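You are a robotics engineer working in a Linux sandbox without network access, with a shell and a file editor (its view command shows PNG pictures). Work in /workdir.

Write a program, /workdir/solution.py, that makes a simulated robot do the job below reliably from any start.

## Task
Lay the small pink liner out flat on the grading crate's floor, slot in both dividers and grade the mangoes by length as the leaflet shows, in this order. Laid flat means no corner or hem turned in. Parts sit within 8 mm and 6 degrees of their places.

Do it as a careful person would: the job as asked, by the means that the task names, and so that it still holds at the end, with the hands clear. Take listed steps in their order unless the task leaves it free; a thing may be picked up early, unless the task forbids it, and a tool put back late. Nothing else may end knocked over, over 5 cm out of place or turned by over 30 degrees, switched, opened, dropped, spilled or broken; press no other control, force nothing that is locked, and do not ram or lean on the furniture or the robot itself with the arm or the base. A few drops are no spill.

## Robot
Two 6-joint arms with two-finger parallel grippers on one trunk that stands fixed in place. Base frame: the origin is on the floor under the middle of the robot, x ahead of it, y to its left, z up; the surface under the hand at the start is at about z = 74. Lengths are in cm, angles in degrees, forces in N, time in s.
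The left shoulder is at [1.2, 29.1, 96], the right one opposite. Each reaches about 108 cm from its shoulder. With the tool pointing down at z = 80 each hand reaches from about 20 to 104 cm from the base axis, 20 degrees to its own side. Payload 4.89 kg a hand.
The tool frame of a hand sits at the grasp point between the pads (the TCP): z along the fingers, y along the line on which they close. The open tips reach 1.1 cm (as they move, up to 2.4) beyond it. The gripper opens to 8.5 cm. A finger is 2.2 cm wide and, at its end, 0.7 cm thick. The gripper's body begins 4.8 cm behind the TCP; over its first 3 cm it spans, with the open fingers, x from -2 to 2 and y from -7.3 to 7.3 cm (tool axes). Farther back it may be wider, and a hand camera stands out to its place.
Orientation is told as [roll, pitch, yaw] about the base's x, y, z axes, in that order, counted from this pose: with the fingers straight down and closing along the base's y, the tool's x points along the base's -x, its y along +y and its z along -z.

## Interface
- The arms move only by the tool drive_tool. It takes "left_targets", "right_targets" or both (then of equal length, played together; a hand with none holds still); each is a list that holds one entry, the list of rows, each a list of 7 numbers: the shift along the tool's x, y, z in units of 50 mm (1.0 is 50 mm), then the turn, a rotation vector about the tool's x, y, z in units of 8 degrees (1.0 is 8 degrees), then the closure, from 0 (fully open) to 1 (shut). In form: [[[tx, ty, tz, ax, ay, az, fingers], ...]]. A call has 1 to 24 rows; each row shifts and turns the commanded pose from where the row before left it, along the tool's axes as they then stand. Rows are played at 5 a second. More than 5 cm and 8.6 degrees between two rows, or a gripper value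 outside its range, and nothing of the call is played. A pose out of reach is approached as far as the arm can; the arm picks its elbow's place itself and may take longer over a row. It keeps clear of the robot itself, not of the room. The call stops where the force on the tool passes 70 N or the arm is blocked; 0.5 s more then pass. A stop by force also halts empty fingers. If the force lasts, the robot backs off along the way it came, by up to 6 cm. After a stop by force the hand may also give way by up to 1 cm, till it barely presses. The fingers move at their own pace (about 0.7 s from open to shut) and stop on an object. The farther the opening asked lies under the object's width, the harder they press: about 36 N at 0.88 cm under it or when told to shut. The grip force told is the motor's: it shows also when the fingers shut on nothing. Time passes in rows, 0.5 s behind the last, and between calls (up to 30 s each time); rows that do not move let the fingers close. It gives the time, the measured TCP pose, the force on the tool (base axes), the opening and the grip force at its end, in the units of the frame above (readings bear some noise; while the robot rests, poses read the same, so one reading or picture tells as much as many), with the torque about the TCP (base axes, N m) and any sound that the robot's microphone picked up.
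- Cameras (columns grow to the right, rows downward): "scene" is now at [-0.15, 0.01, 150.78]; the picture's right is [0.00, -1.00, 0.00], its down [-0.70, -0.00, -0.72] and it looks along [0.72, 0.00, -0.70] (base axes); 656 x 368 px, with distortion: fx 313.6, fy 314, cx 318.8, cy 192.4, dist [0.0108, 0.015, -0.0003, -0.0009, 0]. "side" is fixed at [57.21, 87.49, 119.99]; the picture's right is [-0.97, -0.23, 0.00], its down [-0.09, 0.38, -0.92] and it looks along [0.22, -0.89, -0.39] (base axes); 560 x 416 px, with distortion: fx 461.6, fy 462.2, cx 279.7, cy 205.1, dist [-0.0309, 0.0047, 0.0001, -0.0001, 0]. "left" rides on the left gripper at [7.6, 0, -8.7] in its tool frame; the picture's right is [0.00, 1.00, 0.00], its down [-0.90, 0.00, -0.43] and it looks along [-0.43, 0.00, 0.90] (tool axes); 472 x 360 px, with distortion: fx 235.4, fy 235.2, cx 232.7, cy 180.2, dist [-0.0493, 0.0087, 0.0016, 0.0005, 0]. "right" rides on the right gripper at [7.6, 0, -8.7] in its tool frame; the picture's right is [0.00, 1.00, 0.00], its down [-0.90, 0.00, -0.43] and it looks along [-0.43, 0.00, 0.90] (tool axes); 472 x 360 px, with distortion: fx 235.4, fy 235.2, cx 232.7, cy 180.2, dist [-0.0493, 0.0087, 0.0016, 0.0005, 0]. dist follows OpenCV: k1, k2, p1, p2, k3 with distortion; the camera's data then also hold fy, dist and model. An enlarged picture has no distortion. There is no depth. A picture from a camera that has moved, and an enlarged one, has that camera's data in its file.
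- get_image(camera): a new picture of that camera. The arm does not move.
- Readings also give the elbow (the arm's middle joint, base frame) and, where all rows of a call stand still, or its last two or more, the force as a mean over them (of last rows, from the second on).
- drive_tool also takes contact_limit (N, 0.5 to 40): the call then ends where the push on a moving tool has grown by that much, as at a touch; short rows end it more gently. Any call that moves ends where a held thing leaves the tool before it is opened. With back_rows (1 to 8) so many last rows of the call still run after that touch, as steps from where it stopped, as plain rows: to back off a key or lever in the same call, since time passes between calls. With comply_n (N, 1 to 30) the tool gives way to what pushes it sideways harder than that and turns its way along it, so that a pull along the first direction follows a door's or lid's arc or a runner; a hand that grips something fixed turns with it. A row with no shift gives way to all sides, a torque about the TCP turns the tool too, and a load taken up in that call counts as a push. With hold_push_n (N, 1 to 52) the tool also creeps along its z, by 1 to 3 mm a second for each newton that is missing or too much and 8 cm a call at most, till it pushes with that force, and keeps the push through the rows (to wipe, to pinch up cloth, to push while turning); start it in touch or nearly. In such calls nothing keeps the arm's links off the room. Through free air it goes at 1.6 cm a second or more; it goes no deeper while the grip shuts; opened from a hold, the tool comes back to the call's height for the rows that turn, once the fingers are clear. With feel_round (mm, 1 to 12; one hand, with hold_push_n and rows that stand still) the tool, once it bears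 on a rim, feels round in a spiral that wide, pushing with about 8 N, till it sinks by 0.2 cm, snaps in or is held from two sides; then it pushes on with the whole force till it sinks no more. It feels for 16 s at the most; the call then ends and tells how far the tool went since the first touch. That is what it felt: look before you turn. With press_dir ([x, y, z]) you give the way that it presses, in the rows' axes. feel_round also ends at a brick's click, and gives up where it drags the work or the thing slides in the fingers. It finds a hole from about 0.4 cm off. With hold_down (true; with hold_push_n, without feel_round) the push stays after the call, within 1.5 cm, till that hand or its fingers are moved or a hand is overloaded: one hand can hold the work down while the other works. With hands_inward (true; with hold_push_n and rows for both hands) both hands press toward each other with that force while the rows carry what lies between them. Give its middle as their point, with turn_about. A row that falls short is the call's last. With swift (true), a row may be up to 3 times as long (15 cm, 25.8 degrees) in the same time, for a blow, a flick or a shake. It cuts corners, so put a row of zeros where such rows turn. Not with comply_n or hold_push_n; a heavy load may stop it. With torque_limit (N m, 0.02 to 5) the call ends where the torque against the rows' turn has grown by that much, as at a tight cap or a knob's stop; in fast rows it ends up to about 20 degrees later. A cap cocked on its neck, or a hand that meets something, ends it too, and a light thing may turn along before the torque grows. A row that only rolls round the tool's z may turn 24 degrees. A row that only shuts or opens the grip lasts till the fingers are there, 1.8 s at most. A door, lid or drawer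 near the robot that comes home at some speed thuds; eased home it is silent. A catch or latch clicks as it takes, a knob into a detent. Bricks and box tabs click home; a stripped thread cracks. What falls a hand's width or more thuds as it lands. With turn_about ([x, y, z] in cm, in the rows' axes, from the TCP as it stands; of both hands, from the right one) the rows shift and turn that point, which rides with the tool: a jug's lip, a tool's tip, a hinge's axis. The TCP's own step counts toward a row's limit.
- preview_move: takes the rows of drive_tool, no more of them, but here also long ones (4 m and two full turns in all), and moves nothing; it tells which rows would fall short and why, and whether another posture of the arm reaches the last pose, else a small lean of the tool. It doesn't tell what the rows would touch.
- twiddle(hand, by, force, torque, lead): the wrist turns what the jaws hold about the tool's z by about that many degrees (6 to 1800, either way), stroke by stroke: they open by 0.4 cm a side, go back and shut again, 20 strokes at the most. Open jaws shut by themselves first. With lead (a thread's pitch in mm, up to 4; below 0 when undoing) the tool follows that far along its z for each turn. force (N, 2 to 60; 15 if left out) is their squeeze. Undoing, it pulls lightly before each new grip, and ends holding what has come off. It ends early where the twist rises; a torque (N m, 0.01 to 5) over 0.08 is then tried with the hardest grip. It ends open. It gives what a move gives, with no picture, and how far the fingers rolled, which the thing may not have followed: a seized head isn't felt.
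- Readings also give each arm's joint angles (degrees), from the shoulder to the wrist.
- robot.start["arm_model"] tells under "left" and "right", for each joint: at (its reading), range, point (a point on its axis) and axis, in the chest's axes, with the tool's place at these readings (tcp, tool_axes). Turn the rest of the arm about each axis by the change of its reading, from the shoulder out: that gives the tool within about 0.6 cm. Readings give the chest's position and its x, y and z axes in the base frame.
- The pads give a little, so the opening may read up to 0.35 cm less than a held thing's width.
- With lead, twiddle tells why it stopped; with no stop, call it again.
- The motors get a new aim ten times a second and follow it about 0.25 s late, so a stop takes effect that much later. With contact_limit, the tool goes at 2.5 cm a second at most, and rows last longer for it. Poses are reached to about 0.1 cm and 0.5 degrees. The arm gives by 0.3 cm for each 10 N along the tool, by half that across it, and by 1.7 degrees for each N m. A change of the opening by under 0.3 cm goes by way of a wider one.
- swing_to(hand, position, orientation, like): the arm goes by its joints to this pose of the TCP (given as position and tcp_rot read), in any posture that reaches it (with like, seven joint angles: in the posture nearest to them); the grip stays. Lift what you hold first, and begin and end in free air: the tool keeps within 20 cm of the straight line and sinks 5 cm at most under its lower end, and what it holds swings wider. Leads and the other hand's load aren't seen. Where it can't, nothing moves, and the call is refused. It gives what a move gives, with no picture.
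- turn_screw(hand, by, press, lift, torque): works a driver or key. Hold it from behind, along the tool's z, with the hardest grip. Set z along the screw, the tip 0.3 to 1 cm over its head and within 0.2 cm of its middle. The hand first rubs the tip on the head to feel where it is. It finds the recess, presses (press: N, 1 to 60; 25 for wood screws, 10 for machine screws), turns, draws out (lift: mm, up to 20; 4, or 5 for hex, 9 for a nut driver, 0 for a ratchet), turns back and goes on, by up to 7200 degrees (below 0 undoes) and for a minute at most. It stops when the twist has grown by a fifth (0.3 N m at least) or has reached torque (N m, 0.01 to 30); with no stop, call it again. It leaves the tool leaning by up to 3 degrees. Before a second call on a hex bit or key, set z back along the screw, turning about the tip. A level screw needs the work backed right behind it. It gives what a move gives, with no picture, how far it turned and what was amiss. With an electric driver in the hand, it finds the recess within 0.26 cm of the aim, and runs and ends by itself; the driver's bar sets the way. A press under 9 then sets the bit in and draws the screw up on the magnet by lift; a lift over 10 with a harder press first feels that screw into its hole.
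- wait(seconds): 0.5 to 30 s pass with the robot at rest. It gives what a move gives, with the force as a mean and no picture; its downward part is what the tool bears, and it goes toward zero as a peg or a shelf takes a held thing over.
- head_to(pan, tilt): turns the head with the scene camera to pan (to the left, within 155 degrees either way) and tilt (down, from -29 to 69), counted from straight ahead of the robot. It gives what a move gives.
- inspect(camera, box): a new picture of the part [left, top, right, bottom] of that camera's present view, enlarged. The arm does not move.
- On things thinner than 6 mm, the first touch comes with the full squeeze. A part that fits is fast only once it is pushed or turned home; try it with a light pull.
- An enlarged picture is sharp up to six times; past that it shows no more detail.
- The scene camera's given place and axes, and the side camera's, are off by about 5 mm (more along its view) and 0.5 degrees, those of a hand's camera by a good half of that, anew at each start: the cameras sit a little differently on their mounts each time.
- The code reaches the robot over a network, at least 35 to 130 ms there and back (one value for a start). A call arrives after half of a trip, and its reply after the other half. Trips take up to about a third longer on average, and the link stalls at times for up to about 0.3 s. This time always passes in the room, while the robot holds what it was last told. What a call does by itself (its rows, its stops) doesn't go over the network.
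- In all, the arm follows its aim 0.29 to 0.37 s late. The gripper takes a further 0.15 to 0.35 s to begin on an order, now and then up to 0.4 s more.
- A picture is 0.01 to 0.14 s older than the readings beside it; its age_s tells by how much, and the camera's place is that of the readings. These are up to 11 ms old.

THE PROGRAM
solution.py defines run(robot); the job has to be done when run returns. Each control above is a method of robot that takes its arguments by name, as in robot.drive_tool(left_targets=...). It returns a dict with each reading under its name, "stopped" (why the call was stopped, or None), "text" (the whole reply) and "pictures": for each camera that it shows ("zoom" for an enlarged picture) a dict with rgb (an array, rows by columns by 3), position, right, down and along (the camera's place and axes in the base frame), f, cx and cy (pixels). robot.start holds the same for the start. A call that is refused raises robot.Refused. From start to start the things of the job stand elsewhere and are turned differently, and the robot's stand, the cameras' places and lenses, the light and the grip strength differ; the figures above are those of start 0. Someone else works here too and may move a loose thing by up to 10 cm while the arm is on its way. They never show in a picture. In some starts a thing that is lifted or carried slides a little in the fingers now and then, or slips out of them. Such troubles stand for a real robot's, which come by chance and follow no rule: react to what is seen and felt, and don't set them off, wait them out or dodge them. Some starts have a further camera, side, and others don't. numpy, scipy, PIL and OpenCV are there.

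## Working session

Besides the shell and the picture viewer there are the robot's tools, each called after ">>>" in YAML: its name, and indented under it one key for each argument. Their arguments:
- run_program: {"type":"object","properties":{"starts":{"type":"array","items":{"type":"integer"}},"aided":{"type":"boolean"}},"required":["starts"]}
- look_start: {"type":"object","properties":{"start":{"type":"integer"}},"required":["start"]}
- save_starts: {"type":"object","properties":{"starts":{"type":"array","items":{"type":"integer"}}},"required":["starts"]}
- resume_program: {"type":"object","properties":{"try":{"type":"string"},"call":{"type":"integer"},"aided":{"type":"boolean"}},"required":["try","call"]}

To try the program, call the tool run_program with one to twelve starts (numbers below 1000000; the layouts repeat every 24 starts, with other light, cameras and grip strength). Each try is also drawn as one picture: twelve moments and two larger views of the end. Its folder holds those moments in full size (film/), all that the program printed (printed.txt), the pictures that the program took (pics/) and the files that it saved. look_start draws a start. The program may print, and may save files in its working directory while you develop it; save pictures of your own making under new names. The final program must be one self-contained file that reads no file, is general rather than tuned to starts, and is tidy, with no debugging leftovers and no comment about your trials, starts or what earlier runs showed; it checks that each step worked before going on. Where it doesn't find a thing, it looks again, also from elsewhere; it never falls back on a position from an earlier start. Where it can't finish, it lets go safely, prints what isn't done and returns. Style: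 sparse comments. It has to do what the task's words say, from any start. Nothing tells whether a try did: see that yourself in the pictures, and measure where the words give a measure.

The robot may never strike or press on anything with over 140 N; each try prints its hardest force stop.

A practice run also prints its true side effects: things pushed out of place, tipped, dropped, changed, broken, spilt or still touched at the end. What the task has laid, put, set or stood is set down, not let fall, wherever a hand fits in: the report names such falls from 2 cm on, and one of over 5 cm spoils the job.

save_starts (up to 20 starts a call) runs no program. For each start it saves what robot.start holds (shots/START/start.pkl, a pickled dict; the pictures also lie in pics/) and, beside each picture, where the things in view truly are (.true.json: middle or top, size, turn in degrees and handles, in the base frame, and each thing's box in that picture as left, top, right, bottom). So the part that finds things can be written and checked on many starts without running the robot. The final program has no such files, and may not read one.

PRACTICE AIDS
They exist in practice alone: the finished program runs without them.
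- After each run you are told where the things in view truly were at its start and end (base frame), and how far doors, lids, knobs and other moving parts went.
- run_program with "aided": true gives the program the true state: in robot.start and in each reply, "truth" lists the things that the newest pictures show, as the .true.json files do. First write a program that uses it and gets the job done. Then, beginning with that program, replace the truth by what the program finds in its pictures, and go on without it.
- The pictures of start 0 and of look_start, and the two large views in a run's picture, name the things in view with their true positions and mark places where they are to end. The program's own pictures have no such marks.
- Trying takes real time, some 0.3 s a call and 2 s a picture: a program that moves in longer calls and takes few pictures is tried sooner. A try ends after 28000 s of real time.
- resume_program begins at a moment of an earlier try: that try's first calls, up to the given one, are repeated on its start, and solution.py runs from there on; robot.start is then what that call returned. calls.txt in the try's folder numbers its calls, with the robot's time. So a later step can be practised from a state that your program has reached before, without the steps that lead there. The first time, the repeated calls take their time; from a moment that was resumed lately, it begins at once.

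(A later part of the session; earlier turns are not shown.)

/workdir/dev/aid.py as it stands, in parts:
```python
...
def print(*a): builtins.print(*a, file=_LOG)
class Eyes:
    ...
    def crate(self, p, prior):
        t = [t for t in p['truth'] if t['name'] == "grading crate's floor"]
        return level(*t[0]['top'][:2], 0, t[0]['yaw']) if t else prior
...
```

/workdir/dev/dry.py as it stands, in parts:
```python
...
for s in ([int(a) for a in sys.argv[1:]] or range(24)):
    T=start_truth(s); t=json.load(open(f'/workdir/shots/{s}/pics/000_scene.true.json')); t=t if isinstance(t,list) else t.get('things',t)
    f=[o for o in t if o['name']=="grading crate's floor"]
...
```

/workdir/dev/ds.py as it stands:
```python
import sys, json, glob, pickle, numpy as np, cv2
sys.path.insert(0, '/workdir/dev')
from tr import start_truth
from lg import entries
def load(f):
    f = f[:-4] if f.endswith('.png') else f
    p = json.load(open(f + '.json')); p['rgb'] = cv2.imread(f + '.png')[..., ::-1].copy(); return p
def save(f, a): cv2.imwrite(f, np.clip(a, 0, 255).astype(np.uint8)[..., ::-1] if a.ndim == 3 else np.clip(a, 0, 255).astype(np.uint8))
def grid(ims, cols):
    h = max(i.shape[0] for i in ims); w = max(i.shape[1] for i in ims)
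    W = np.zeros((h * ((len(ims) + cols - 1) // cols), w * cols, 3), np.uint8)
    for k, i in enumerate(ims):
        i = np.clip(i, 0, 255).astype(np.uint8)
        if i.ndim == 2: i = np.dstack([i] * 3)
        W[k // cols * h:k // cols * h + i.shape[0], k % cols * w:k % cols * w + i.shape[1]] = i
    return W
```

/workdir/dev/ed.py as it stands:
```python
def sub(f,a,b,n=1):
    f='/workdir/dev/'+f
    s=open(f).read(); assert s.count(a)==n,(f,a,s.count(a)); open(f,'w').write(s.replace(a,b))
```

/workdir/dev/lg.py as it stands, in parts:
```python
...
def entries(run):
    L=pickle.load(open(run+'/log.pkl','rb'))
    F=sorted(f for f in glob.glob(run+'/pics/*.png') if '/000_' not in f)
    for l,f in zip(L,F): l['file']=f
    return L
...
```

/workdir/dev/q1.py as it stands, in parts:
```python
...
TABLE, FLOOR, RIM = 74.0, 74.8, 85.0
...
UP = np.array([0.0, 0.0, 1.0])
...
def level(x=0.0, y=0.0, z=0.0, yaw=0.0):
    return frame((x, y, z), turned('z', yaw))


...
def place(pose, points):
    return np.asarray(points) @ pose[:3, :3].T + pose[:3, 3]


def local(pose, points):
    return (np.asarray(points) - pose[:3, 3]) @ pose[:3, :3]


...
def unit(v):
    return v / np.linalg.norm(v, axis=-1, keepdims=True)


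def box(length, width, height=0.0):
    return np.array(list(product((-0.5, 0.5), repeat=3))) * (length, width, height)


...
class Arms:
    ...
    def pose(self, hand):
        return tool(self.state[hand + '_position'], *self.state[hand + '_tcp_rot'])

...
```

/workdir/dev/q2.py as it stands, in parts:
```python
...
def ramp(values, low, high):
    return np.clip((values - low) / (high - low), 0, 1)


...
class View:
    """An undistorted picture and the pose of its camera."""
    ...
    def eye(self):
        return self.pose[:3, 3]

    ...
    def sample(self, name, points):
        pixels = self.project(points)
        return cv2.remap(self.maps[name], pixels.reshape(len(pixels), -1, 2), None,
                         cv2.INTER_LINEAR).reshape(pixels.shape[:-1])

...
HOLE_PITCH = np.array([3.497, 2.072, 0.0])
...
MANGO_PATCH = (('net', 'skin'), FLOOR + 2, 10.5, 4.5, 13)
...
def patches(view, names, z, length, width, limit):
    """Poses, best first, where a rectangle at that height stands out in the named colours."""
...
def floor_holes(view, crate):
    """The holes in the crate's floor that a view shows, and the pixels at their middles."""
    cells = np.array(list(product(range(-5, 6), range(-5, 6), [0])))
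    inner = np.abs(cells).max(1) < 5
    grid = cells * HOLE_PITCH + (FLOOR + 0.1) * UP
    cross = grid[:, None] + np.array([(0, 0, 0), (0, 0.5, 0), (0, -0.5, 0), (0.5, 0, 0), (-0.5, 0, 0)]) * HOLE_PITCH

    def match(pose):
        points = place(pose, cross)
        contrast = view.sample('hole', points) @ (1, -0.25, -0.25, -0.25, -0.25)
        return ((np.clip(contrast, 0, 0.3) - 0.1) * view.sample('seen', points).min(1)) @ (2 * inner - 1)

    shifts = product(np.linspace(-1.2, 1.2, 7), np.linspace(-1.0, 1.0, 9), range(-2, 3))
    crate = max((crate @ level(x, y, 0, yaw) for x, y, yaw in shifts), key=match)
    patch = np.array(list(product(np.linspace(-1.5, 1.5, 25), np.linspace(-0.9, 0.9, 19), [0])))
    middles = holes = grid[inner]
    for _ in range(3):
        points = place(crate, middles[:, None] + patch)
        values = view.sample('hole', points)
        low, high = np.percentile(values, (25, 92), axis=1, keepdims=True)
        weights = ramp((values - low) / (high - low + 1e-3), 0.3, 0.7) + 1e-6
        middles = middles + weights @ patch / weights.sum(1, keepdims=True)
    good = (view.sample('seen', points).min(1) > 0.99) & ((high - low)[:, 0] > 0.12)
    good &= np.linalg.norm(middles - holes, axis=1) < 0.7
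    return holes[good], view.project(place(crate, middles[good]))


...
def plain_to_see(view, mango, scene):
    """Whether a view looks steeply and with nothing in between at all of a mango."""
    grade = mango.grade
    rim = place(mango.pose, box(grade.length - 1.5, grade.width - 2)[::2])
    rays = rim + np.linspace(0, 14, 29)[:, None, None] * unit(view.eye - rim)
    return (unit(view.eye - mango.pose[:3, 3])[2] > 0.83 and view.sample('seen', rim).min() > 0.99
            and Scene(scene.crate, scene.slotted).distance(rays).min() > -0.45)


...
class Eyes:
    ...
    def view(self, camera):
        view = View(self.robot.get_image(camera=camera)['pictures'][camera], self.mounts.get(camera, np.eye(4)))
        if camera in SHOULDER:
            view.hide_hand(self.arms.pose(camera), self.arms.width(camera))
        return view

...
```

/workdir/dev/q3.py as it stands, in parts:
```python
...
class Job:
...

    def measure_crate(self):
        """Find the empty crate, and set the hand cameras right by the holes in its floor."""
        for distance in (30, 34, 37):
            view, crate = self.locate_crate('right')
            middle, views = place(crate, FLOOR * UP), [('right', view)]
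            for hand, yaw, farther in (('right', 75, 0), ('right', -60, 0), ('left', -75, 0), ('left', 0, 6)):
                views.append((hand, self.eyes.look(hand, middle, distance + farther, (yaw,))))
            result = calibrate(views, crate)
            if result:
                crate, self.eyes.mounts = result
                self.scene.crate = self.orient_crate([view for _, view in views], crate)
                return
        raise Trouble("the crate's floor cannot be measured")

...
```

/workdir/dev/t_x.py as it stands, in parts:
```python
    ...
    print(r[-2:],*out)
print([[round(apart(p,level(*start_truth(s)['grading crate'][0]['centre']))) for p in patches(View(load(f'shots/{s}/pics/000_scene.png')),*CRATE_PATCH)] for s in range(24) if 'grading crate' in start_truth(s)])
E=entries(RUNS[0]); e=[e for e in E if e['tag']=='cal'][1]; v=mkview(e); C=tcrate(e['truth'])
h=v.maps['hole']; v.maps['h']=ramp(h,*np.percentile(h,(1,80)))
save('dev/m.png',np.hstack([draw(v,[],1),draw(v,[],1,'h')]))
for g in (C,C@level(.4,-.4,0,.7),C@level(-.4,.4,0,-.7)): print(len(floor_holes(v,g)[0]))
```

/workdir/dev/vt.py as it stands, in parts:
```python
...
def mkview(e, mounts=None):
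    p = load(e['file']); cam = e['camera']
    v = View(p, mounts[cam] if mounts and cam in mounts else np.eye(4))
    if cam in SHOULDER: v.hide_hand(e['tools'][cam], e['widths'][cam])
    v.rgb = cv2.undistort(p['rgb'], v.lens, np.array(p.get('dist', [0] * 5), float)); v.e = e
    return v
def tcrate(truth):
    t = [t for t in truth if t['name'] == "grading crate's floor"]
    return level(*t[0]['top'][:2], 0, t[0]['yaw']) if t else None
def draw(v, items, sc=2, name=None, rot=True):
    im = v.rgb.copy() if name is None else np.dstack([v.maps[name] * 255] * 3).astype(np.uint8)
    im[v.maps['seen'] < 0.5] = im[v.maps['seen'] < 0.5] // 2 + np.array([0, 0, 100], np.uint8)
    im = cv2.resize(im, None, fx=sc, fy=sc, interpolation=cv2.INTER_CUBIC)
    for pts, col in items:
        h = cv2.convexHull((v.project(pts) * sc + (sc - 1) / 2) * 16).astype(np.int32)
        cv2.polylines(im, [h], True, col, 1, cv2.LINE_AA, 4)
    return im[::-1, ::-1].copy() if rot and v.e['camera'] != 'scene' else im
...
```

```bash
cd /workdir; cut -c1-260 runs/030_start0/log.txt; cat runs/030_start0/printed.txt
```

```text
   11 c6 p1 see_crate (78.54 -2.84 0.0 89.7) err[-0.16 -0.46 0.00 -0.3]  sup 0.54 seen 0.66
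   13 c8 p2 see_crate (78.63 -2.87 0.0 89.9) err[-0.13 -0.37 0.00 -0.1]  sup 0.70 seen 0.86
   34 c17 p6 floor_holes 81
   34 c17 p6 floor_holes 0
   34 c17 p6 floor_holes 74
   34 c17 p6 floor_holes 60
   34 c17 p6 floor_holes 81
   34 c17 p6 calibrate (79.03 -2.93 0.0 90.0) err[-0.07 0.03 0.00 -0.0] 
   34 c17 p6 orient_crate (79.03 -2.93 0.0 -90.0) err[-0.07 0.03 0.00 -0.0] 
   42 c22 p8 see_flat_liner (79.92 40.58 74.0 1.9) err[-0.05 0.05 0.00 -0.1] z74.6 open1.00 sup 0.83 seen 1.00
   42 c22 p8 see_table_edge (59.02 40.58 74.0 -0.0)
   44   fit slide sup 0.83 seen 0.51 shift 0.39 turn -0.0
   49   ! left call 25 touch "stopped in row 20 (left hand): the force on the tool changed by as much as was asked; the commanded pose now   [79.95, 40.56, 75.18] [0.6, 0.1, 0.6]
   49 c25 p9 touch slide left 1.18 F [0.6, 0.1, 0.6]
   57 c29 p10 see_flat_liner (69.49 40.65 74.0 -0.2) err[-0.01 0.05 0.12 -0.1] z74.6 open1.00 sup 0.81 seen 1.00
   74 c34 p10 scoop (True, 0.19)
   78 c36 p11 see_crate (79.05 -2.87 0.0 -90.0) err[-0.13 0.05 0.00 0.0]  sup 0.70 seen 0.79
  112 c45 p12 see_crate (79.06 -2.87 0.0 -90.0) err[-0.13 0.06 0.00 0.0]  sup 0.72 seen 0.81
  112 c45 p12 see_flat_liner (78.56 -3.39 74.8 -92.3) err[-0.05 -0.01 -0.38 -0.3] z76.3 open1.00 sup 0.90 seen 1.00
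  114   fit slide sup 0.83 seen 0.73 shift 0.09 turn -0.1
  120   ! right call 48 touch "stopped in row 21 (right hand): the force on the tool changed by as much as was asked; the commanded pose now  [78.64, -3.46, 75.97] [-0.3, -0.7, 1.9]
  120 c48 p13 touch slide left 1.17 F [-0.3, -0.7, 1.9]
  126 c52 p14 see_crate (79.08 -2.88 0.0 -89.9) err[-0.12 0.08 0.00 0.1]  sup 0.71 seen 0.78
  126 c52 p14 see_flat_liner (79.02 -2.91 74.8 -90.1) err[-0.06 -0.00 -0.33 -0.4] z76.1 open1.00 sup 0.88 seen 1.00
  128 c54 p15 see_crate (79.08 -2.86 0.0 -90.0) err[-0.14 0.08 0.00 0.0]  sup 0.74 seen 0.81
  128 c54 p15 slot_filled (False, '(79.03 0.92 79.5 -0.0) err[-6.51 -21.98 0.45 6.0] cra t0')
  128 c54 p15 slot_filled (False, '(79.03 -10.83 79.5 -0.0) err[-5.28 -33.66 0.45 6.0] cra t0')
  138 c60 p17 see_spare_dividers ['(88.34 25.62 79.1 173.7) err[0.15 -0.06 0.00 -0.3] cra t0', '(87.93 22.02 79.1 173.9) err[0.14 -0.07 0.00 -0.1] cra t0']
  138 c60 p17 divider_hop ('left', 7.9, -0.33)
  144 c62 p17 touch take_divider left 0.10 F [0.1, 0.3, 0.4]
  149 c64 p17 take_divider (True, 0.39)
  156 c67 p18 see_grasp (78.72 -10.85 92.2 179.9) err[-0.18 -0.05 0.12 -0.1] cra t0 change [ 0.27 -0.03 -0.28] sup 0.61 seen 1.00
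  164 c70 p18 touch insert_divider left 0.09 F [0.0, -1.6, 1.8]
  177 c76 p19 see_crate (79.13 -2.81 0.0 -90.0) err[-0.09 0.03 0.00 0.0]  sup 0.75 seen 0.82
  177 c76 p19 slot_filled (False, '(79.03 0.92 79.5 -0.0) err[-0.17 11.72 0.05 -0.0] cra t0')
  177 c76 p19 slot_filled (True, '(79.03 -10.83 79.5 -0.0) err[-0.17 -0.03 0.05 -0.0] cra t0')
  184 c79 p20 see_spare_dividers ['(88.38 25.64 79.1 173.6) err[0.18 -0.04 0.00 -0.4] cra t0']
  184 c79 p20 divider_hop ('left', 7.9, -0.32)
  184 c79 p20 divider_hop ('left', -3.85, -0.26)
  190 c81 p20 touch take_divider left 0.13 F [-0.2, 0.3, 0.3]
  194 c83 p20 take_divider (True, 0.4)
  202 c87 p21 see_grasp (78.72 1.07 92.1 179.8) err[-0.18 -0.03 0.07 -0.2] cra t0 change [ 0.21  0.02 -0.11] sup 0.62 seen 1.00
  210 c90 p21 touch insert_divider left 0.05 F [0.5, 0.1, -1.1]
  222 c95 p22 see_crate (79.14 -2.87 0.0 -90.0) err[-0.13 0.04 0.00 0.0]  sup 0.77 seen 0.81
  222 c95 p22 slot_filled (True, '(79.03 0.92 79.5 -0.0) err[-0.17 0.02 0.05 -0.0] cra t0')
  222 c95 p22 slot_filled (True, '(79.03 -10.83 79.5 -0.0) err[-0.17 -0.03 0.05 -0.0] cra t0')
  234 c101 p24 see_mangoes lon(96 -40) e[0.3 0.1 -1 t6] med(98 -51) e[-0.2 0.0 -1 t6] sho(80 -40) e[0.2 -0.1 1 t16]
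  242 c104 p25 see_mangoes lon(69 -30) e[0.1 0.0 2 t6] med(84 -30) e[0.0 -0.1 -2 t6] med(68 -39) e[-0.0 0.1 -0 t6] sho(80 -40) e[-0.0 -0.1 -0 t16] sho(66 -50) e[0.0 -0.1 1 t16]
  245 c106 p26 see_mangoes lon(81 -51) e[0.0 0.1 0 t6] med(98 -51) e[-0.1 0.1 -1 t6] med(84 -30) e[-0.1 -0.0 -3 t6] lon(96 -40) e[0.1 -0.1 -1 t6] sho(80 -40) e[0.0 -0.1 -1 t16]
  253 c109 p27 see_mangoes med(84 -30) e[0.1 -0.0 1 t6] sho(105 -20) e[-0.1 0.1 1 t16]
  256 c111 p28 see_mangoes sho(105 -20) e[-0.0 0.1 -1 t16]
  270 c116 p29 see_mangoes 
  284 c121 p30 see_mangoes sho(105 -20) e[-0.1 0.0 0 t16]
  295 c125 p31 see_mangoes 
  308 c131 p33 see_mangoes lon(96 -40) e[0.2 0.0 1 t6] med(84 -30) e[0.1 -0.0 -1 t6] med(98 -51) e[-0.1 0.1 -2 t6] sho(105 -20) e[-0.1 0.1 2 t16] sho(80 -40) e[0.1 -0.1 1 t16]
  312 c133 p34 see_mangoes lon(96 -40) e[0.2 0.1 1 t6] med(84 -30) e[0.1 0.0 -1 t6] med(98 -51) e[-0.1 0.1 -2 t6]
  312 CARRY long (96.22 -39.74 76.5 175.0) -> (71.54 7.93 77.3 -90.0) right -0.47 [ -6.  20. 180.] call 133
  321   fit take_mango sup 0.55 seen 1.00 shift 0.14 turn -3.8
  325 c137 p35 touch take_mango left 0.11 F [-0.3, -0.2, 0.3]
  330 c139 p35 grip_softly (True, 'w 5.58 of 5.8', 8.2)
  344 c143 p35 touch set_down left 0.19 F [-0.1, -0.4, 2.2]
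  357   fit look_into_bay sup 0.82 seen 0.28 shift 0.03 turn -0.1
  357 c148 p36 see_mangoes lon<-0.19 -7.40 -1.7> e[-0.0 -0.1 -1 t5]
  364 c150 p37 see_mangoes lon(81 -51) e[-0.0 0.1 1 t6] med(98 -51) e[-0.1 0.1 -1 t6] sho(80 -40) e[0.1 -0.1 -2 t16]
  364 CARRY long (80.72 -50.62 76.5 -20.5) -> (86.74 7.92 77.3 -90.0) right -0.48 [ 0. 24. -0.] call 150
  367   fit take_mango sup 0.56 seen 1.00 shift 0.10 turn 1.8
  372 c153 p38 touch take_mango left 0.09 F [0.6, 0.1, -0.7]
  376   ! right call 154 grip 'stopped in row 9 (right hand): the held thing left the tool; the commanded pose is now the measured one'  [80.46, -51.12, 77.81] [0.1, -0.6, 0.1]
  381 c156 p38 grip_softly (True, 'w 5.24 of 5.8', 8.6)
  396 c161 p38 touch set_down left 0.23 F [0.6, -0.1, 2.1]
  404   fit look_into_bay sup 0.85 seen 0.29 shift 0.05 turn 0.0
  404 c165 p39 see_mangoes lon<-0.18 -7.41 -2.1> e[-0.0 -0.1 -1 t5] lon<0.40 7.22 0.3> e[0.1 0.1 0 t14]
  404 CARRY long (86.25 7.52 77.3 -89.7) -> (86.74 7.92 77.3 -90.0) right -0.48 [  0. -24. 180.] call 165
  414   fit take_mango sup 0.41 seen 1.00 shift 0.26 turn 0.4
  419 c169 p40 touch take_mango left 0.10 F [1.3, -0.3, 0.2]
  427 c172 p40 grip_softly (True, 'w 5.29 of 5.8', 11.0)
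  430 c174 p40 touch set_down left 0.17 F [-0.2, -0.2, 1.5]
  444   fit look_into_bay sup 0.85 seen 0.29 shift 0.04 turn -0.1
  444 c179 p41 see_mangoes lon<-0.17 -7.43 -1.8> e[0.0 -0.1 -1 t5] lon<0.01 7.36 4.9> e[0.1 -0.0 -0 t22]
  444 CARRY long (86.40 7.91 77.3 -85.2) -> (86.74 7.92 77.3 -90.0) right -0.48 [  0. -24. 180.] call 179
  454   fit take_mango sup 0.47 seen 1.00 shift 0.25 turn 0.1
  458 c183 p42 touch take_mango left 0.13 F [0.5, 0.0, 0.1]
  467 c186 p42 grip_softly (True, 'w 5.19 of 5.8', 8.4)
  470 c188 p42 touch set_down left 0.10 F [1.2, 0.2, 0.1]
  482   fit look_into_bay sup 0.82 seen 0.28 shift 0.02 turn 0.0
  482 c193 p43 see_mangoes lon<-0.18 -7.43 -1.8> e[-0.0 -0.1 -1 t5] lon<-0.13 7.55 1.2> e[0.0 -0.0 0 t23]
  487 c195 p44 see_mangoes lon(69 -30) e[0.0 0.1 0 t6] med(84 -30) e[0.0 -0.1 -0 t6] med(68 -39) e[-0.1 0.2 -1 t6]
  487 CARRY long (69.40 -29.90 76.5 7.3) -> (79.14 7.92 77.3 -90.0) right -0.59 [ 0.  4. -0.] call 195
  490   fit take_mango sup 0.58 seen 1.00 shift 0.04 turn 0.2
  495 c198 p45 touch take_mango left 0.13 F [-0.4, 0.5, 0.2]
  498 c199 p45 grip_softly (True, 'w 5.50 of 5.8', 7.1)
  512 c203 p45 touch set_down left 0.14 F [0.3, -0.1, -0.1]
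  519   fit look_into_bay sup 0.85 seen 0.29 shift 0.05 turn 0.0
  519 c207 p46 see_mangoes lon<-0.12 -7.51 -2.2> e[0.1 -0.1 -1 t5] lon<-0.07 0.07 0.6> e[0.0 -0.1 1 t5] lon<-0.11 7.56 1.3> e[0.1 -0.0 0 t23]
  532 c210 p47 see_mangoes med(84 -30) e[0.1 0.0 0 t6] sho(80 -40) e[0.1 -0.1 1 t16]
  532 CARRY medium (84.22 -30.41 76.3 -175.9) -> (71.53 -4.92 77.1 -90.0) right -0.45 [  0.  20. 180.] call 210
  539   fit take_mango sup 0.57 seen 1.00 shift 0.10 turn -3.3
  544 c214 p48 touch take_mango left 0.08 F [0.4, 0.6, -0.5]
  548   ! right call 215 grip 'stopped in row 9 (right hand): the held thing left the tool; the commanded pose is now the measured one'  [84.24, -30.99, 77.71] [0.4, 0.7, 0.1]
  550 c216 p48 grip_softly (True, 'w 5.09 of 5.3', 9.4)
  563 c220 p48 touch set_down left 0.08 F [-0.8, -1.3, 2.6]
  576   fit look_into_bay sup 0.77 seen 0.27 shift 0.01 turn 0.3
  576 c225 p49 see_mangoes med<-0.10 -7.53 -1.5> e[0.0 -0.1 -2 t6]
  582 c227 p50 see_mangoes med(68 -39) e[-0.0 0.1 -0 t6] sho(80 -40) e[-0.0 -0.1 0 t16] sho(66 -50) e[0.1 -0.1 1 t16]
  582 CARRY medium (68.06 -38.93 76.3 -3.3) -> (86.73 -4.93 77.1 -90.0) right -0.46 [ 0. 20. -0.] call 227
  585   fit take_mango sup 0.59 seen 1.00 shift 0.04 turn 1.9
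  590 c230 p51 touch take_mango left 0.11 F [0.4, 0.0, -0.2]
  596 c232 p51 grip_softly (True, 'w 5.08 of 5.3', 10.3)
  609 c236 p51 touch set_down left 0.18 F [1.3, -0.3, 3.4]
  616   fit look_into_bay sup 0.75 seen 0.26 shift 0.01 turn 0.3
  616 c240 p52 see_mangoes med<0.23 7.40 1.1> e[0.1 0.0 0 t16] med<-0.09 -7.51 -1.2> e[0.0 -0.1 -1 t6]
  628 c243 p53 see_mangoes med(98 -51) e[-0.2 0.0 -1 t6]
  628 CARRY medium (98.04 -51.11 76.3 6.5) -> (79.13 -4.93 77.1 -90.0) right -0.34 [-6.  0. -0.] call 243
  635   fit take_mango sup 0.58 seen 1.00 shift 0.16 turn 0.3
  639 c247 p54 touch take_mango left 0.08 F [0.4, 0.4, -0.5]
  645 c249 p54 grip_softly (True, 'w 4.96 of 5.3', 6.6)
  659 c253 p54 touch set_down left 0.17 F [-0.4, -0.4, 0.2]
  666   fit look_into_bay sup 0.75 seen 0.26 shift 0.00 turn 0.3
  666 c257 p55 see_mangoes med<0.20 7.36 1.0> e[0.0 -0.0 -0 t16] med<-0.12 -7.51 -1.4> e[0.0 -0.1 -1 t6] med<0.18 0.16 -0.2> e[0.0 -0.0 -0 t6]
  675 c259 p56 see_mangoes sho(66 -50) e[0.1 -0.1 -0 t16]
  675 CARRY short (65.74 -50.32 76.1 163.9) -> (71.53 -15.82 76.9 -90.0) right -0.44 [  0.  16. 180.] call 259
  678   fit take_mango sup 0.66 seen 1.00 shift 0.04 turn 0.1
  682 c262 p57 touch take_mango left 0.18 F [-0.4, 0.0, -0.4]
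  688 c264 p57 grip_softly (True, 'w 4.50 of 4.8', 7.1)
  701 c268 p57 touch set_down left 0.12 F [-0.3, -0.8, -0.7]
  714   fit look_into_bay sup 0.92 seen 0.46 shift 0.08 turn 0.1
  714 c273 p58 see_mangoes sho<-0.41 -7.27 -6.1> e[0.0 -0.0 -2 t7]
  714 CARRY short (71.75 -15.41 76.9 -96.1) -> (71.53 -15.82 76.9 -90.0) right -0.46 [  0.  16. 180.] call 273
  726   fit take_mango sup 0.44 seen 1.00 shift 0.17 turn -4.0
  731 c277 p59 touch take_mango left 0.07 F [0.4, -0.2, -0.6]
  734   ! right call 278 grip 'stopped in row 9 (right hand): the held thing left the tool; the commanded pose is now the measured one'  [72.24, -15.5, 78.42] [-0.7, 0.4, 0.8]
  736 c279 p59 grip_softly (True, 'w 4.66 of 4.8', 9.3)
  739 c281 p59 touch set_down left 0.17 F [-1.1, 0.1, 2.4]
  751   fit look_into_bay sup 0.91 seen 0.46 shift 0.08 turn 0.1
  751 c286 p60 see_mangoes sho<-0.09 -7.50 0.4> e[0.0 0.0 -2 t6]
  759 c288 p61 see_mangoes sho(80 -40) e[0.1 -0.1 -0 t16]
  759 CARRY short (80.13 -39.57 76.1 179.7) -> (86.73 -15.83 76.9 -90.0) right -0.45 [  0. -20. 180.] call 288
  761   fit take_mango sup 0.63 seen 1.00 shift 0.08 turn 1.2
  766 c291 p62 touch take_mango left 0.13 F [0.3, 0.9, -0.2]
  772 c293 p62 grip_softly (True, 'w 4.57 of 4.8', 7.6)
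  785 c297 p62 touch set_down left 0.11 F [0.1, -0.2, 1.9]
  798   fit look_into_bay sup 0.91 seen 0.46 shift 0.09 turn 0.1
  798 c302 p63 see_mangoes sho<-0.05 7.75 -0.8> e[0.1 0.1 -1 t17] sho<-0.10 -7.52 0.7> e[0.0 0.0 -1 t6]
  803 c304 p64 see_mangoes sho(105 -20) e[-0.0 0.0 1 t16]
  803 CARRY short (105.45 -20.37 76.1 14.7) -> (92.72 -30.00 76.1 14.7) right -0.76 [-30.   4.   0.] call 304
  811   fit take_mango sup 0.56 seen 1.00 shift 0.22 turn 1.7
  816 c308 p65 touch take_mango left 0.09 F [0.6, -0.7, 0.0]
  822 c310 p65 grip_softly (True, 'w 4.59 of 4.8', 11.4)
  834 c314 p65 touch set_down left 0.22 F [-0.8, 0.5, 3.3]
  846 c319 p66 see_mangoes sho(93 -30) e[-0.1 0.0 -0 t16]
  848 c321 p67 see_mangoes sho(93 -30) e[-0.2 0.1 0 t16]
  848 CARRY short (92.72 -29.98 76.1 15.1) -> (79.13 -15.83 76.9 -90.0) right -0.28 [ 0.  0. -0.] call 321
  854   fit take_mango sup 0.57 seen 1.00 shift 0.13 turn 1.0
  858 c324 p68 touch take_mango left 0.14 F [0.4, 0.6, 0.0]
  863 c326 p68 grip_softly (True, 'w 4.60 of 4.8', 11.0)
  878   ! right call 330 touch "stopped in row 5 (right hand): the force on the tool changed by as much as was asked; the commanded pose now   [79.14, -15.85, 77.86] [-0.5, -0.1, 0.4]
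  878 c330 p68 touch set_down left 0.26 F [-0.5, -0.1, 0.4]
  884   fit look_into_bay sup 0.91 seen 0.45 shift 0.06 turn 0.1
  884 c334 p69 see_mangoes sho<-0.04 7.74 -0.5> e[0.1 0.1 -0 t17] sho<-0.07 -7.50 0.3> e[0.1 0.0 -2 t6] sho<0.27 0.09 -3.0> e[0.1 0.0 -3 t14]
  888   fit look_into_bay sup 0.82 seen 0.28 shift 0.07 turn -0.1
  888 c336 p70 see_mangoes lon<-0.14 -7.39 -2.1> e[0.0 -0.1 -1 t5] lon<-0.07 0.11 0.6> e[0.0 -0.1 1 t5] lon<-0.10 7.59 1.2> e[0.1 0.0 0 t23] sho~<-9.60 -7.38 179.3> e[1.4 0.0 179 med t6]
  899   fit look_into_bay sup 0.91 seen 0.43 shift 0.08 turn 0.1
  899 c341 p72 see_mangoes sho<-0.06 7.70 -0.2> e[0.1 0.0 -0 t17] sho<-0.09 -7.51 -0.4> e[0.0 0.0 -2 t6] sho<0.25 0.06 -2.9> e[0.1 -0.0 -3 t14]
  904 c343 p73 see_mangoes sho<0.14 7.55 -4.5> e[0.3 -0.1 -5 t17]
  908   fit look_into_bay sup 0.84 seen 0.29 shift 0.06 turn -0.1
  908 c345 p74 see_mangoes lon<-0.16 -7.39 -2.0> e[0.0 -0.0 -1 t5] lon<-0.08 0.11 0.7> e[-0.0 -0.1 1 t5] lon<-0.12 7.59 1.1> e[0.1 0.0 0 t23] sho~<-9.61 -7.38 178.7> e[1.4 0.1 179 med t6]
  911   fit look_into_bay sup 0.71 seen 0.25 shift 0.05 turn 0.3
  911 c347 p75 see_mangoes med<0.21 7.36 0.7> e[0.0 -0.0 -0 t16] med<-0.11 -7.49 -1.2> e[0.0 -0.1 -1 t6] med<0.19 0.16 -0.2> e[0.0 -0.0 -0 t6]
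  920 c350 p76 see_mangoes lon<-0.17 -7.39 -2.8> e[0.0 -0.1 -2 t5] lon<-0.07 0.18 0.3> e[0.0 0.0 0 t5]
  930 c354 p77 see_mangoes 
  940   fit look_into_bay sup 0.91 seen 0.45 shift 0.08 turn 0.2
  940 c357 p78 see_mangoes sho<-0.07 7.72 -0.3> e[0.1 0.0 -0 t17] sho<-0.10 -7.51 0.7> e[0.0 0.0 -1 t6] sho<0.24 0.09 -2.7> e[0.1 0.0 -3 t14]
  943   fit look_into_bay sup 0.75 seen 0.26 shift 0.01 turn 0.2
  943 c359 p79 see_mangoes med<0.21 7.35 0.9> e[0.0 -0.0 -0 t16] med<-0.10 -7.50 -1.4> e[0.0 -0.1 -1 t6] med<0.19 0.16 -0.3> e[0.0 -0.0 -0 t6]
  954   fit look_into_bay sup 0.91 seen 0.45 shift 0.03 turn 0.2
  954 c364 p81 see_mangoes sho<-0.03 7.72 -0.6> e[0.1 0.0 -1 t17] sho<-0.05 -7.51 -0.2> e[0.1 0.0 -2 t6] sho<0.29 0.08 -2.9> e[0.1 0.0 -3 t14]
  956   fit look_into_bay sup 0.90 seen 0.45 shift 0.06 turn 0.2
  956 c366 p82 see_mangoes sho<-0.06 7.72 -0.7> e[0.1 0.0 -1 t17] sho<-0.09 -7.52 0.8> e[0.0 0.0 -1 t6] sho<0.26 0.07 -3.1> e[0.1 -0.0 -3 t14]
  961 END
```

View /workdir/runs/030_start0/film.png

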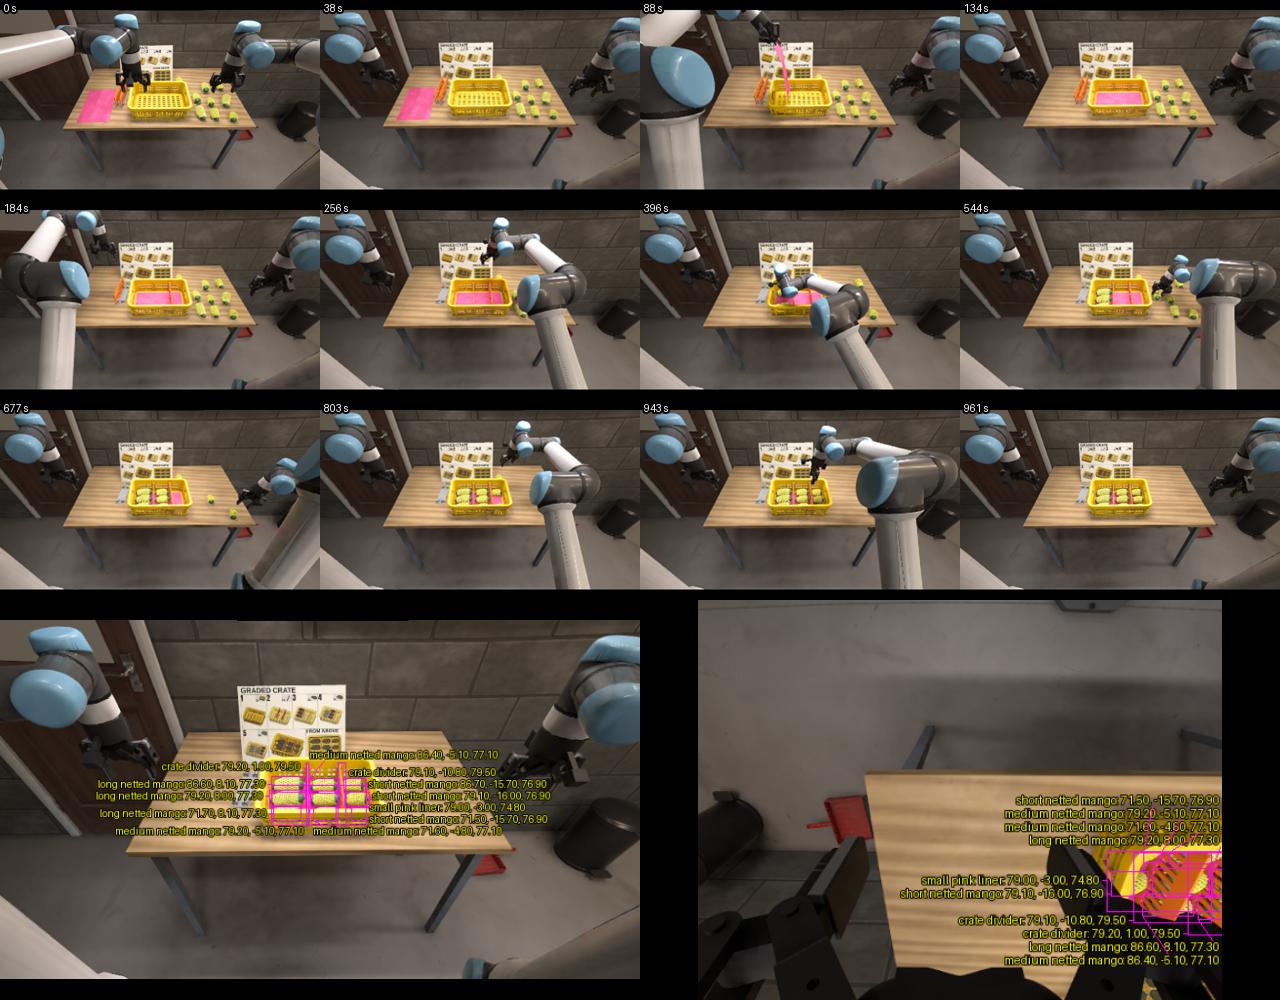

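```bash
cd /workdir; cat > dev/t_look.py <<'E'
import sys; sys.path.insert(0,'dev')
from vt import *
np.set_printoptions(linewidth=200,suppress=True,precision=1)
E=entries(sys.argv[1]); ims=[]
for i in map(int,sys.argv[2:]):
    e=E[i]; v=mkview(e,e.get('mounts')); 
    P=patches(v,*MANGO_PATCH)
    print(i,e['tag'],e['camera'],e['tools'].get(e['camera'],np.eye(4))[:3,3],[tuple(p[:2,3]) for p in P] if e['tag'] not in('measure_crate',) else '')
    im=draw(v,[(place(p,box(10.5,4.5)),(255,0,0)) for p in P] if e['tag'] not in('measure_crate',) else [],1)
    ims.append(cv2.copyMakeBorder(im,0,368-im.shape[0],0,656-im.shape[1],0)[:, :656 if any(E[int(k)]['camera']=='scene' for k in sys.argv[2:]) else 472])
n=3 if ims[0].shape[1]<500 else 2
while len(ims)%n: ims.append(ims[0]*0)
save('dev/m.png',np.vstack([np.hstack(ims[i:i+n]) for i in range(0,len(ims),n)]))
E
python3 dev/t_look.py runs/030_start0 3 27 28 29 31 70; python3 dev/t_look.py runs/030_start0 23 > /tmp/o; cat /tmp/o;  cp dev/m.png dev/m2.png; python3 dev/t_look.py runs/030_start0 3 27 28 29 31 70 >/dev/null
```

```text
3 measure_crate right [79.2  2.2 94.9] 
27 look_at right [ 97.  -23.3  98.1] [(np.float64(84.0), np.float64(-30.5)), (np.float64(105.0), np.float64(-20.5)), (np.float64(80.5), np.float64(-39.0)), (np.float64(90.0), np.float64(0.0)), (np.float64(90.0), np.float64(-8.0)), (np.float64(82.0), np.float64(-35.0)), (np.float64(92.5), np.float64(-38.5))]
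28 look_at right [95.4 -9.5 97.5] [(np.float64(106.0), np.float64(-20.0)), (np.float64(85.0), np.float64(-30.5))]
29 look_at left [78.7 21.4 98.7] [(np.float64(59.5), np.float64(1.0)), (np.float64(90.0), np.float64(14.5)), (np.float64(80.0), np.float64(15.5))]
31 look_at left [81.7 17.5 98.7] [(np.float64(98.5), np.float64(9.0))]
70 look_into_bay right [79.   2.4 95.1] [(np.float64(71.5), np.float64(8.0)), (np.float64(79.0), np.float64(8.0)), (np.float64(87.0), np.float64(8.0)), (np.float64(79.0), np.float64(-7.0)), (np.float64(86.5), np.float64(-7.0)), (np.float64(71.5), np.float64(-7.0)), (np.float64(98.0), np.float64(0.0)), (np.float64(83.0), np.float64(-20.0)), (np.float64(75.5), np.float64(-20.0)), (np.float64(98.0), np.float64(8.0)), (np.float64(60.0), np.float64(10.5)), (np.float64(97.0), np.float64(15.5)), (np.float64(84.0), np.float64(19.5))]
23 overviews scene [0. 0. 0.] [(np.float64(97.5), np.float64(-50.0)), (np.float64(67.5), np.float64(-38.5)), (np.float64(68.5), np.float64(-29.5)), (np.float64(80.5), np.float64(-50.0)), (np.float64(95.0), np.float64(-38.5)), (np.float64(83.0), np.float64(-30.0)), (np.float64(64.5), np.float64(-49.5)), (np.float64(79.5), np.float64(-38.5)), (np.float64(104.0), np.float64(-20.0)), (np.float64(103.5), np.float64(-5.5)), (np.float64(83.5), np.float64(18.5)), (np.float64(104.0), np.float64(-15.0)), (np.float64(76.0), np.float64(17.5))]
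```

View /workdir/dev/m.png

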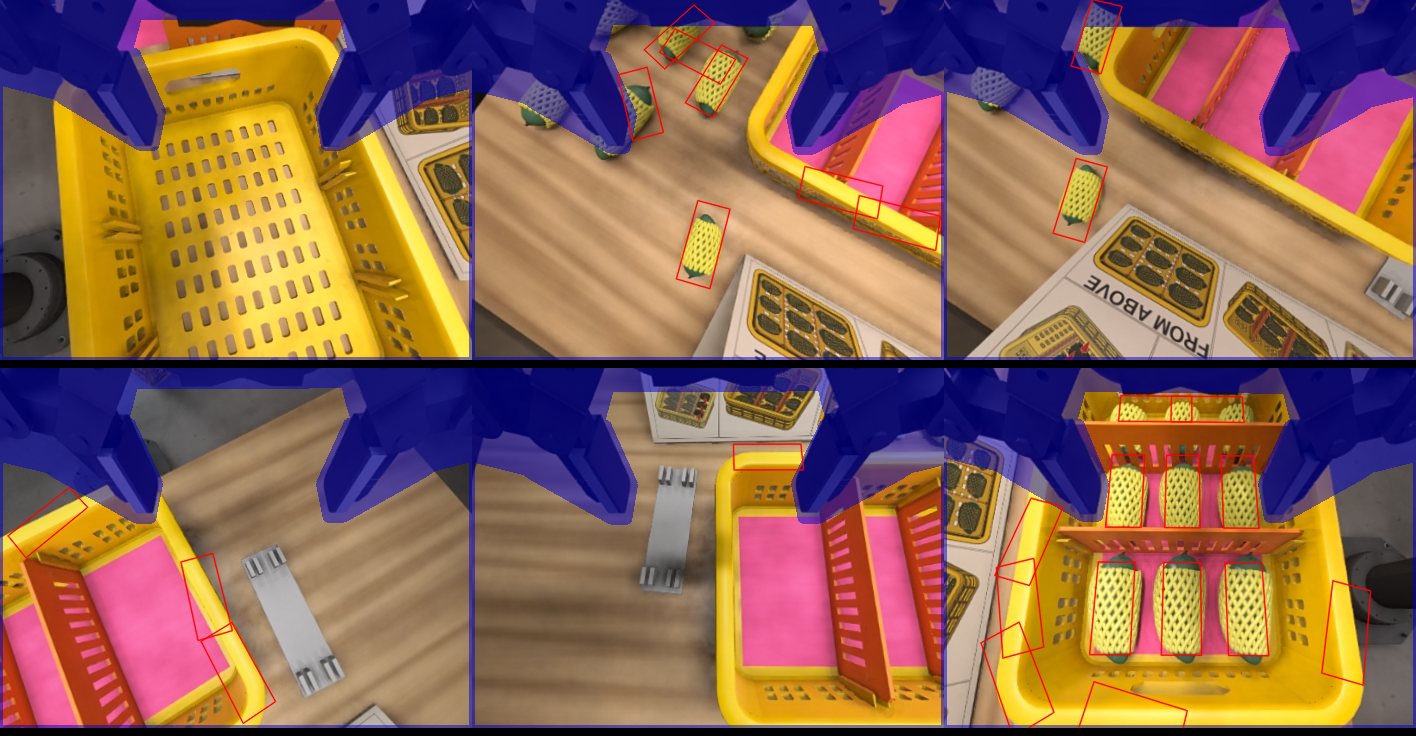

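```bash
cd /workdir; cat > dev/t_h.py <<'E'
import sys; sys.path.insert(0,'dev')
from vt import *
np.set_printoptions(linewidth=200,suppress=True,precision=2)
E=entries('runs/030_start0'); e=E[3]; view=mkview(e); crate=level(78.63,-2.87,0,89.9)
cells = np.array(list(product(range(-5, 6), range(-5, 6), [0])))
inner = np.abs(cells).max(1) < 5
grid = cells * HOLE_PITCH + (FLOOR + 0.1) * UP
cross = grid[:, None] + np.array([(0, 0, 0), (0, 0.5, 0), (0, -0.5, 0), (0.5, 0, 0), (-0.5, 0, 0)]) * HOLE_PITCH
def match(pose):
    points = place(pose, cross)
    contrast = view.sample('hole', points) @ (1, -0.25, -0.25, -0.25, -0.25)
    return ((np.clip(contrast, 0, 0.3) - 0.1) * view.sample('seen', points).min(1)) @ (2 * inner - 1)
print(np.array([[match(crate@level(x,y)) for x in np.linspace(-1.6,1.6,9)] for y in np.linspace(-1.5,1.5,13)]))
C=tcrate(e['truth']); print(local(crate,C[:3,3]))
h=view.maps['hole']; view.maps['h']=ramp(h,*np.percentile(h,(1,80)))
im=draw(view,[(place(crate,g+box(1.6,.8)),(255,0,0)) for g in grid[inner]],2,'h')
save('dev/m.png',im)
E
python3 dev/t_h.py
```

```text
[[-4.58 -4.91 -4.92 -5.15 -5.58 -5.61 -5.47 -5.48 -5.61]
 [-4.24 -4.68 -4.72 -4.79 -5.22 -5.41 -5.32 -5.07 -5.15]
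 [-4.25 -4.47 -4.48 -4.65 -5.18 -5.29 -5.13 -5.02 -5.25]
 [-4.31 -4.14 -3.67 -3.93 -4.2  -4.8  -5.11 -5.31 -5.81]
 [-4.29 13.64 15.56 15.75 15.53 16.   -4.98 -5.16 -6.21]
 [-4.36 15.25 15.57 15.68 15.58 16.21 -4.87 -5.14 -6.09]
 [-4.3  15.15 15.58 15.49 15.6  16.12 -4.81 -5.06 -6.  ]
 [-4.33  7.78 15.49 15.28 15.27 10.9  -4.91 -5.11 -5.69]
 [-4.46 -4.48 -4.51 -4.85 -5.14 -5.22 -5.18 -5.19 -5.53]
 [-4.41 -4.59 -4.57 -4.79 -5.16 -5.35 -5.29 -5.07 -5.06]
 [-4.51 -4.75 -4.68 -4.74 -5.24 -5.39 -5.18 -4.99 -5.18]
 [-4.54 -4.51 -4.78 -4.82 -5.08 -5.28 -4.93 -5.18 -5.65]
 [-4.54  5.35 10.4  10.79 10.66  8.92 -4.83 -5.05 -6.3 ]]
[-0.13 -0.37  0.  ]
```

View /workdir/dev/m.png

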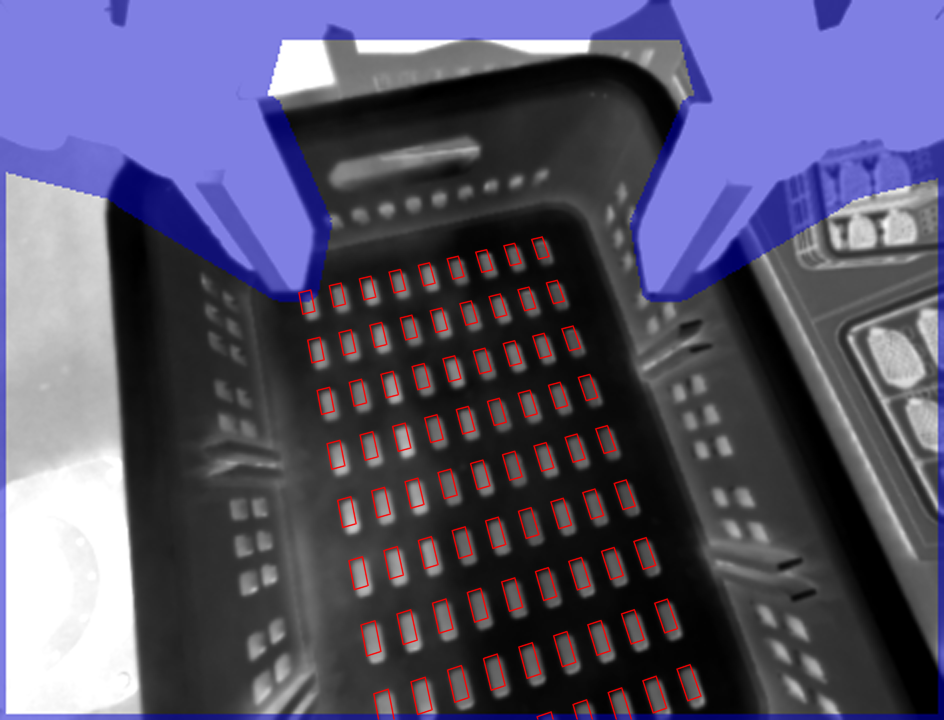

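```bash
cd /workdir/dev; python3 - <<'E'
from ed import sub
sub('q2.py', """    good &= np.linalg.norm(middles - holes, axis=1) < 0.7
""", """    if good.any():
        good &= np.linalg.norm(middles - holes - np.median((middles - holes)[good], axis=0), axis=1) < 0.6
""")
sub('q2.py', """    rim = place(mango.pose, box(grade.length - 1.5, grade.width - 2)[::2])
    rays = rim + np.linspace(0, 14, 29)[:, None, None] * unit(view.eye - rim)
    return (unit(view.eye - mango.pose[:3, 3])[2] > 0.83 and view.sample('seen', rim).min() > 0.99
""", """    top = place(mango.pose, list(product(np.linspace(-0.5, 0.5, 7) * (grade.length - 1.5),
                                         (1 - grade.width / 2, grade.width / 2 - 1), [0])))
    rays = top + np.linspace(0, 14, 29)[:, None, None] * unit(view.eye - top)
    return (unit(view.eye - mango.pose[:3, 3])[2] > 0.83 and view.sample('seen', top).min() > 0.99
""")
E
cd ..; cat > dev/t_sc.py <<'E'
import sys; sys.path.insert(0,'dev')
from vt import *
np.set_printoptions(linewidth=200,suppress=True,precision=2)
for s in range(24):
    v=View(load(f'shots/{s}/pics/000_scene.png'))
    T=json.load(open(f'shots/{s}/pics/000_scene.true.json'))
    T=T['things'] if isinstance(T,dict) and 'things' in T else T
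    M=[np.array(t['centre']) for t in T if 'mango' in t['name']]
    out=[]
    for p in patches(v,*MANGO_PATCH):
        d=min([np.hypot(*(m[:2]-p[:2,3])) for m in M] or [99])
        pts=place(p,np.array(list(product(np.linspace(-7,7,29),np.linspace(-2,2,9),[0]))))
        sk=v.sample('skin',pts)
        out.append('%s%.2f'%('+' if d<4 else '-',np.sort(sk)[-8:].mean()))
    print(s,len(M),*out)
E
python3 dev/t_sc.py
```

```text
0 9 +0.88 +0.99 +1.00 +0.97 +1.00 +1.00 +0.75 +0.99 +0.00 -0.00 -0.00 -0.00 -0.00
1 9 +0.82 +0.64 +0.95 +0.99 +0.94 +0.93 +0.83 +0.97 -0.00 -0.00 -0.00 +0.00 -0.00
2 9 +0.72 +0.31 +0.49 +0.79 +0.58 +0.14 +0.97 -0.00 +0.79 -0.00 +0.91 -0.00 -0.00
3 9 +0.56 +0.69 +0.96 +0.81 +0.97 +0.94 +0.94 +0.97 +0.21 -0.00 -0.00 -0.00 -0.00
4 9 +0.31 +1.00 +0.83 +0.96 +0.99 +1.00 +1.00 +0.97 -0.00 -0.00 -0.00 -0.00 +0.55
5 9 +0.49 +0.84 +0.92 +0.78 +0.88 +0.28 +0.78 +0.40 -0.00 +0.80 -0.00 -0.00 -0.00
6 9 +0.45 +0.86 +0.48 +0.69 +0.71 +0.84 +0.73 -0.00 -0.00 +0.75 -0.00 -0.00 -0.00
7 9 +0.60 +0.86 +0.99 +0.92 +0.99 +0.90 +0.95 -0.00 -0.00 +0.97 -0.00 -0.00 +0.00
8 9 +0.63 +0.08 +0.56 +0.41 +0.27 +0.25 +0.00 +0.01 +0.48 -0.00 -0.00 -0.00 -0.00
9 9 +0.80 +0.98 +0.95 +1.00 +0.96 +1.00 +0.62 +0.97 +1.00 -0.00 -0.00 -0.00 -0.00
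10 9 +0.68 +0.98 +0.88 +0.94 +1.00 +0.97 +0.67 +0.94 +1.00 -0.00 -0.00 -0.00 -0.00
11 9 +0.94 -0.81 +1.00 +1.00 +1.00 +0.98 +0.99 +0.52 +1.00 -0.00 -0.00 -0.00 -0.00
12 9 +0.63 +0.25 +0.92 +0.89 +0.82 +0.98 +0.33 +0.91 +1.00 -0.00 -0.00 -0.00 -0.24
13 9 +0.49 +0.00 +0.89 +0.62 +0.66 +0.94 +0.77 +0.10 -0.00 +0.98 -0.00 -0.00 -0.00
14 9 +0.60 +0.87 +0.26 +0.83 +0.98 +0.33 +0.92 +0.85 +0.93 -0.00 -0.00 -0.00 -0.00
15 9 +0.85 +0.74 +0.99 +0.98 +1.00 +0.98 +0.49 +1.00 +0.00 -0.00 -0.00 -0.00 -0.00
16 9 +0.15 +0.35 +0.73 +0.63 +0.49 +0.05 +0.45 +0.64 +0.68 -0.00 -0.00 -0.00 -0.00
17 9 +0.23 +0.52 +0.46 +0.58 +0.00 +0.44 -0.00 +0.56 -0.00 -0.00 -0.00 -0.00 -0.00
18 9 +0.87 +0.97 +1.00 +0.90 +0.33 +0.92 +0.40 +0.90 +1.00 -0.00 -0.00 -0.00 -0.00
19 9 +0.21 +0.55 +0.88 +0.69 +0.85 +0.30 +0.96 +0.87 +0.78 -0.00 -0.00 -0.00 -0.00
20 9 +0.22 +0.34 +0.63 +0.56 +0.73 +0.72 +0.84 -0.00 -0.00 -0.00 -0.00 +0.19 -0.00
21 9 +0.00 +0.52 -0.00 -0.00 -0.00 -0.00 -0.00 +0.43 +0.30 +0.43 -0.00 -0.00 -0.00
22 9 +0.64 +0.63 +0.85 +0.87 +0.87 -0.00 -0.00 +0.94 +0.38 +0.91 -0.00 -0.00 -0.00
23 9 +0.65 +0.51 +0.83 +0.97 +0.93 +0.99 +0.92 +0.95 -0.00 -0.00 +0.00 -0.00 -0.00
```

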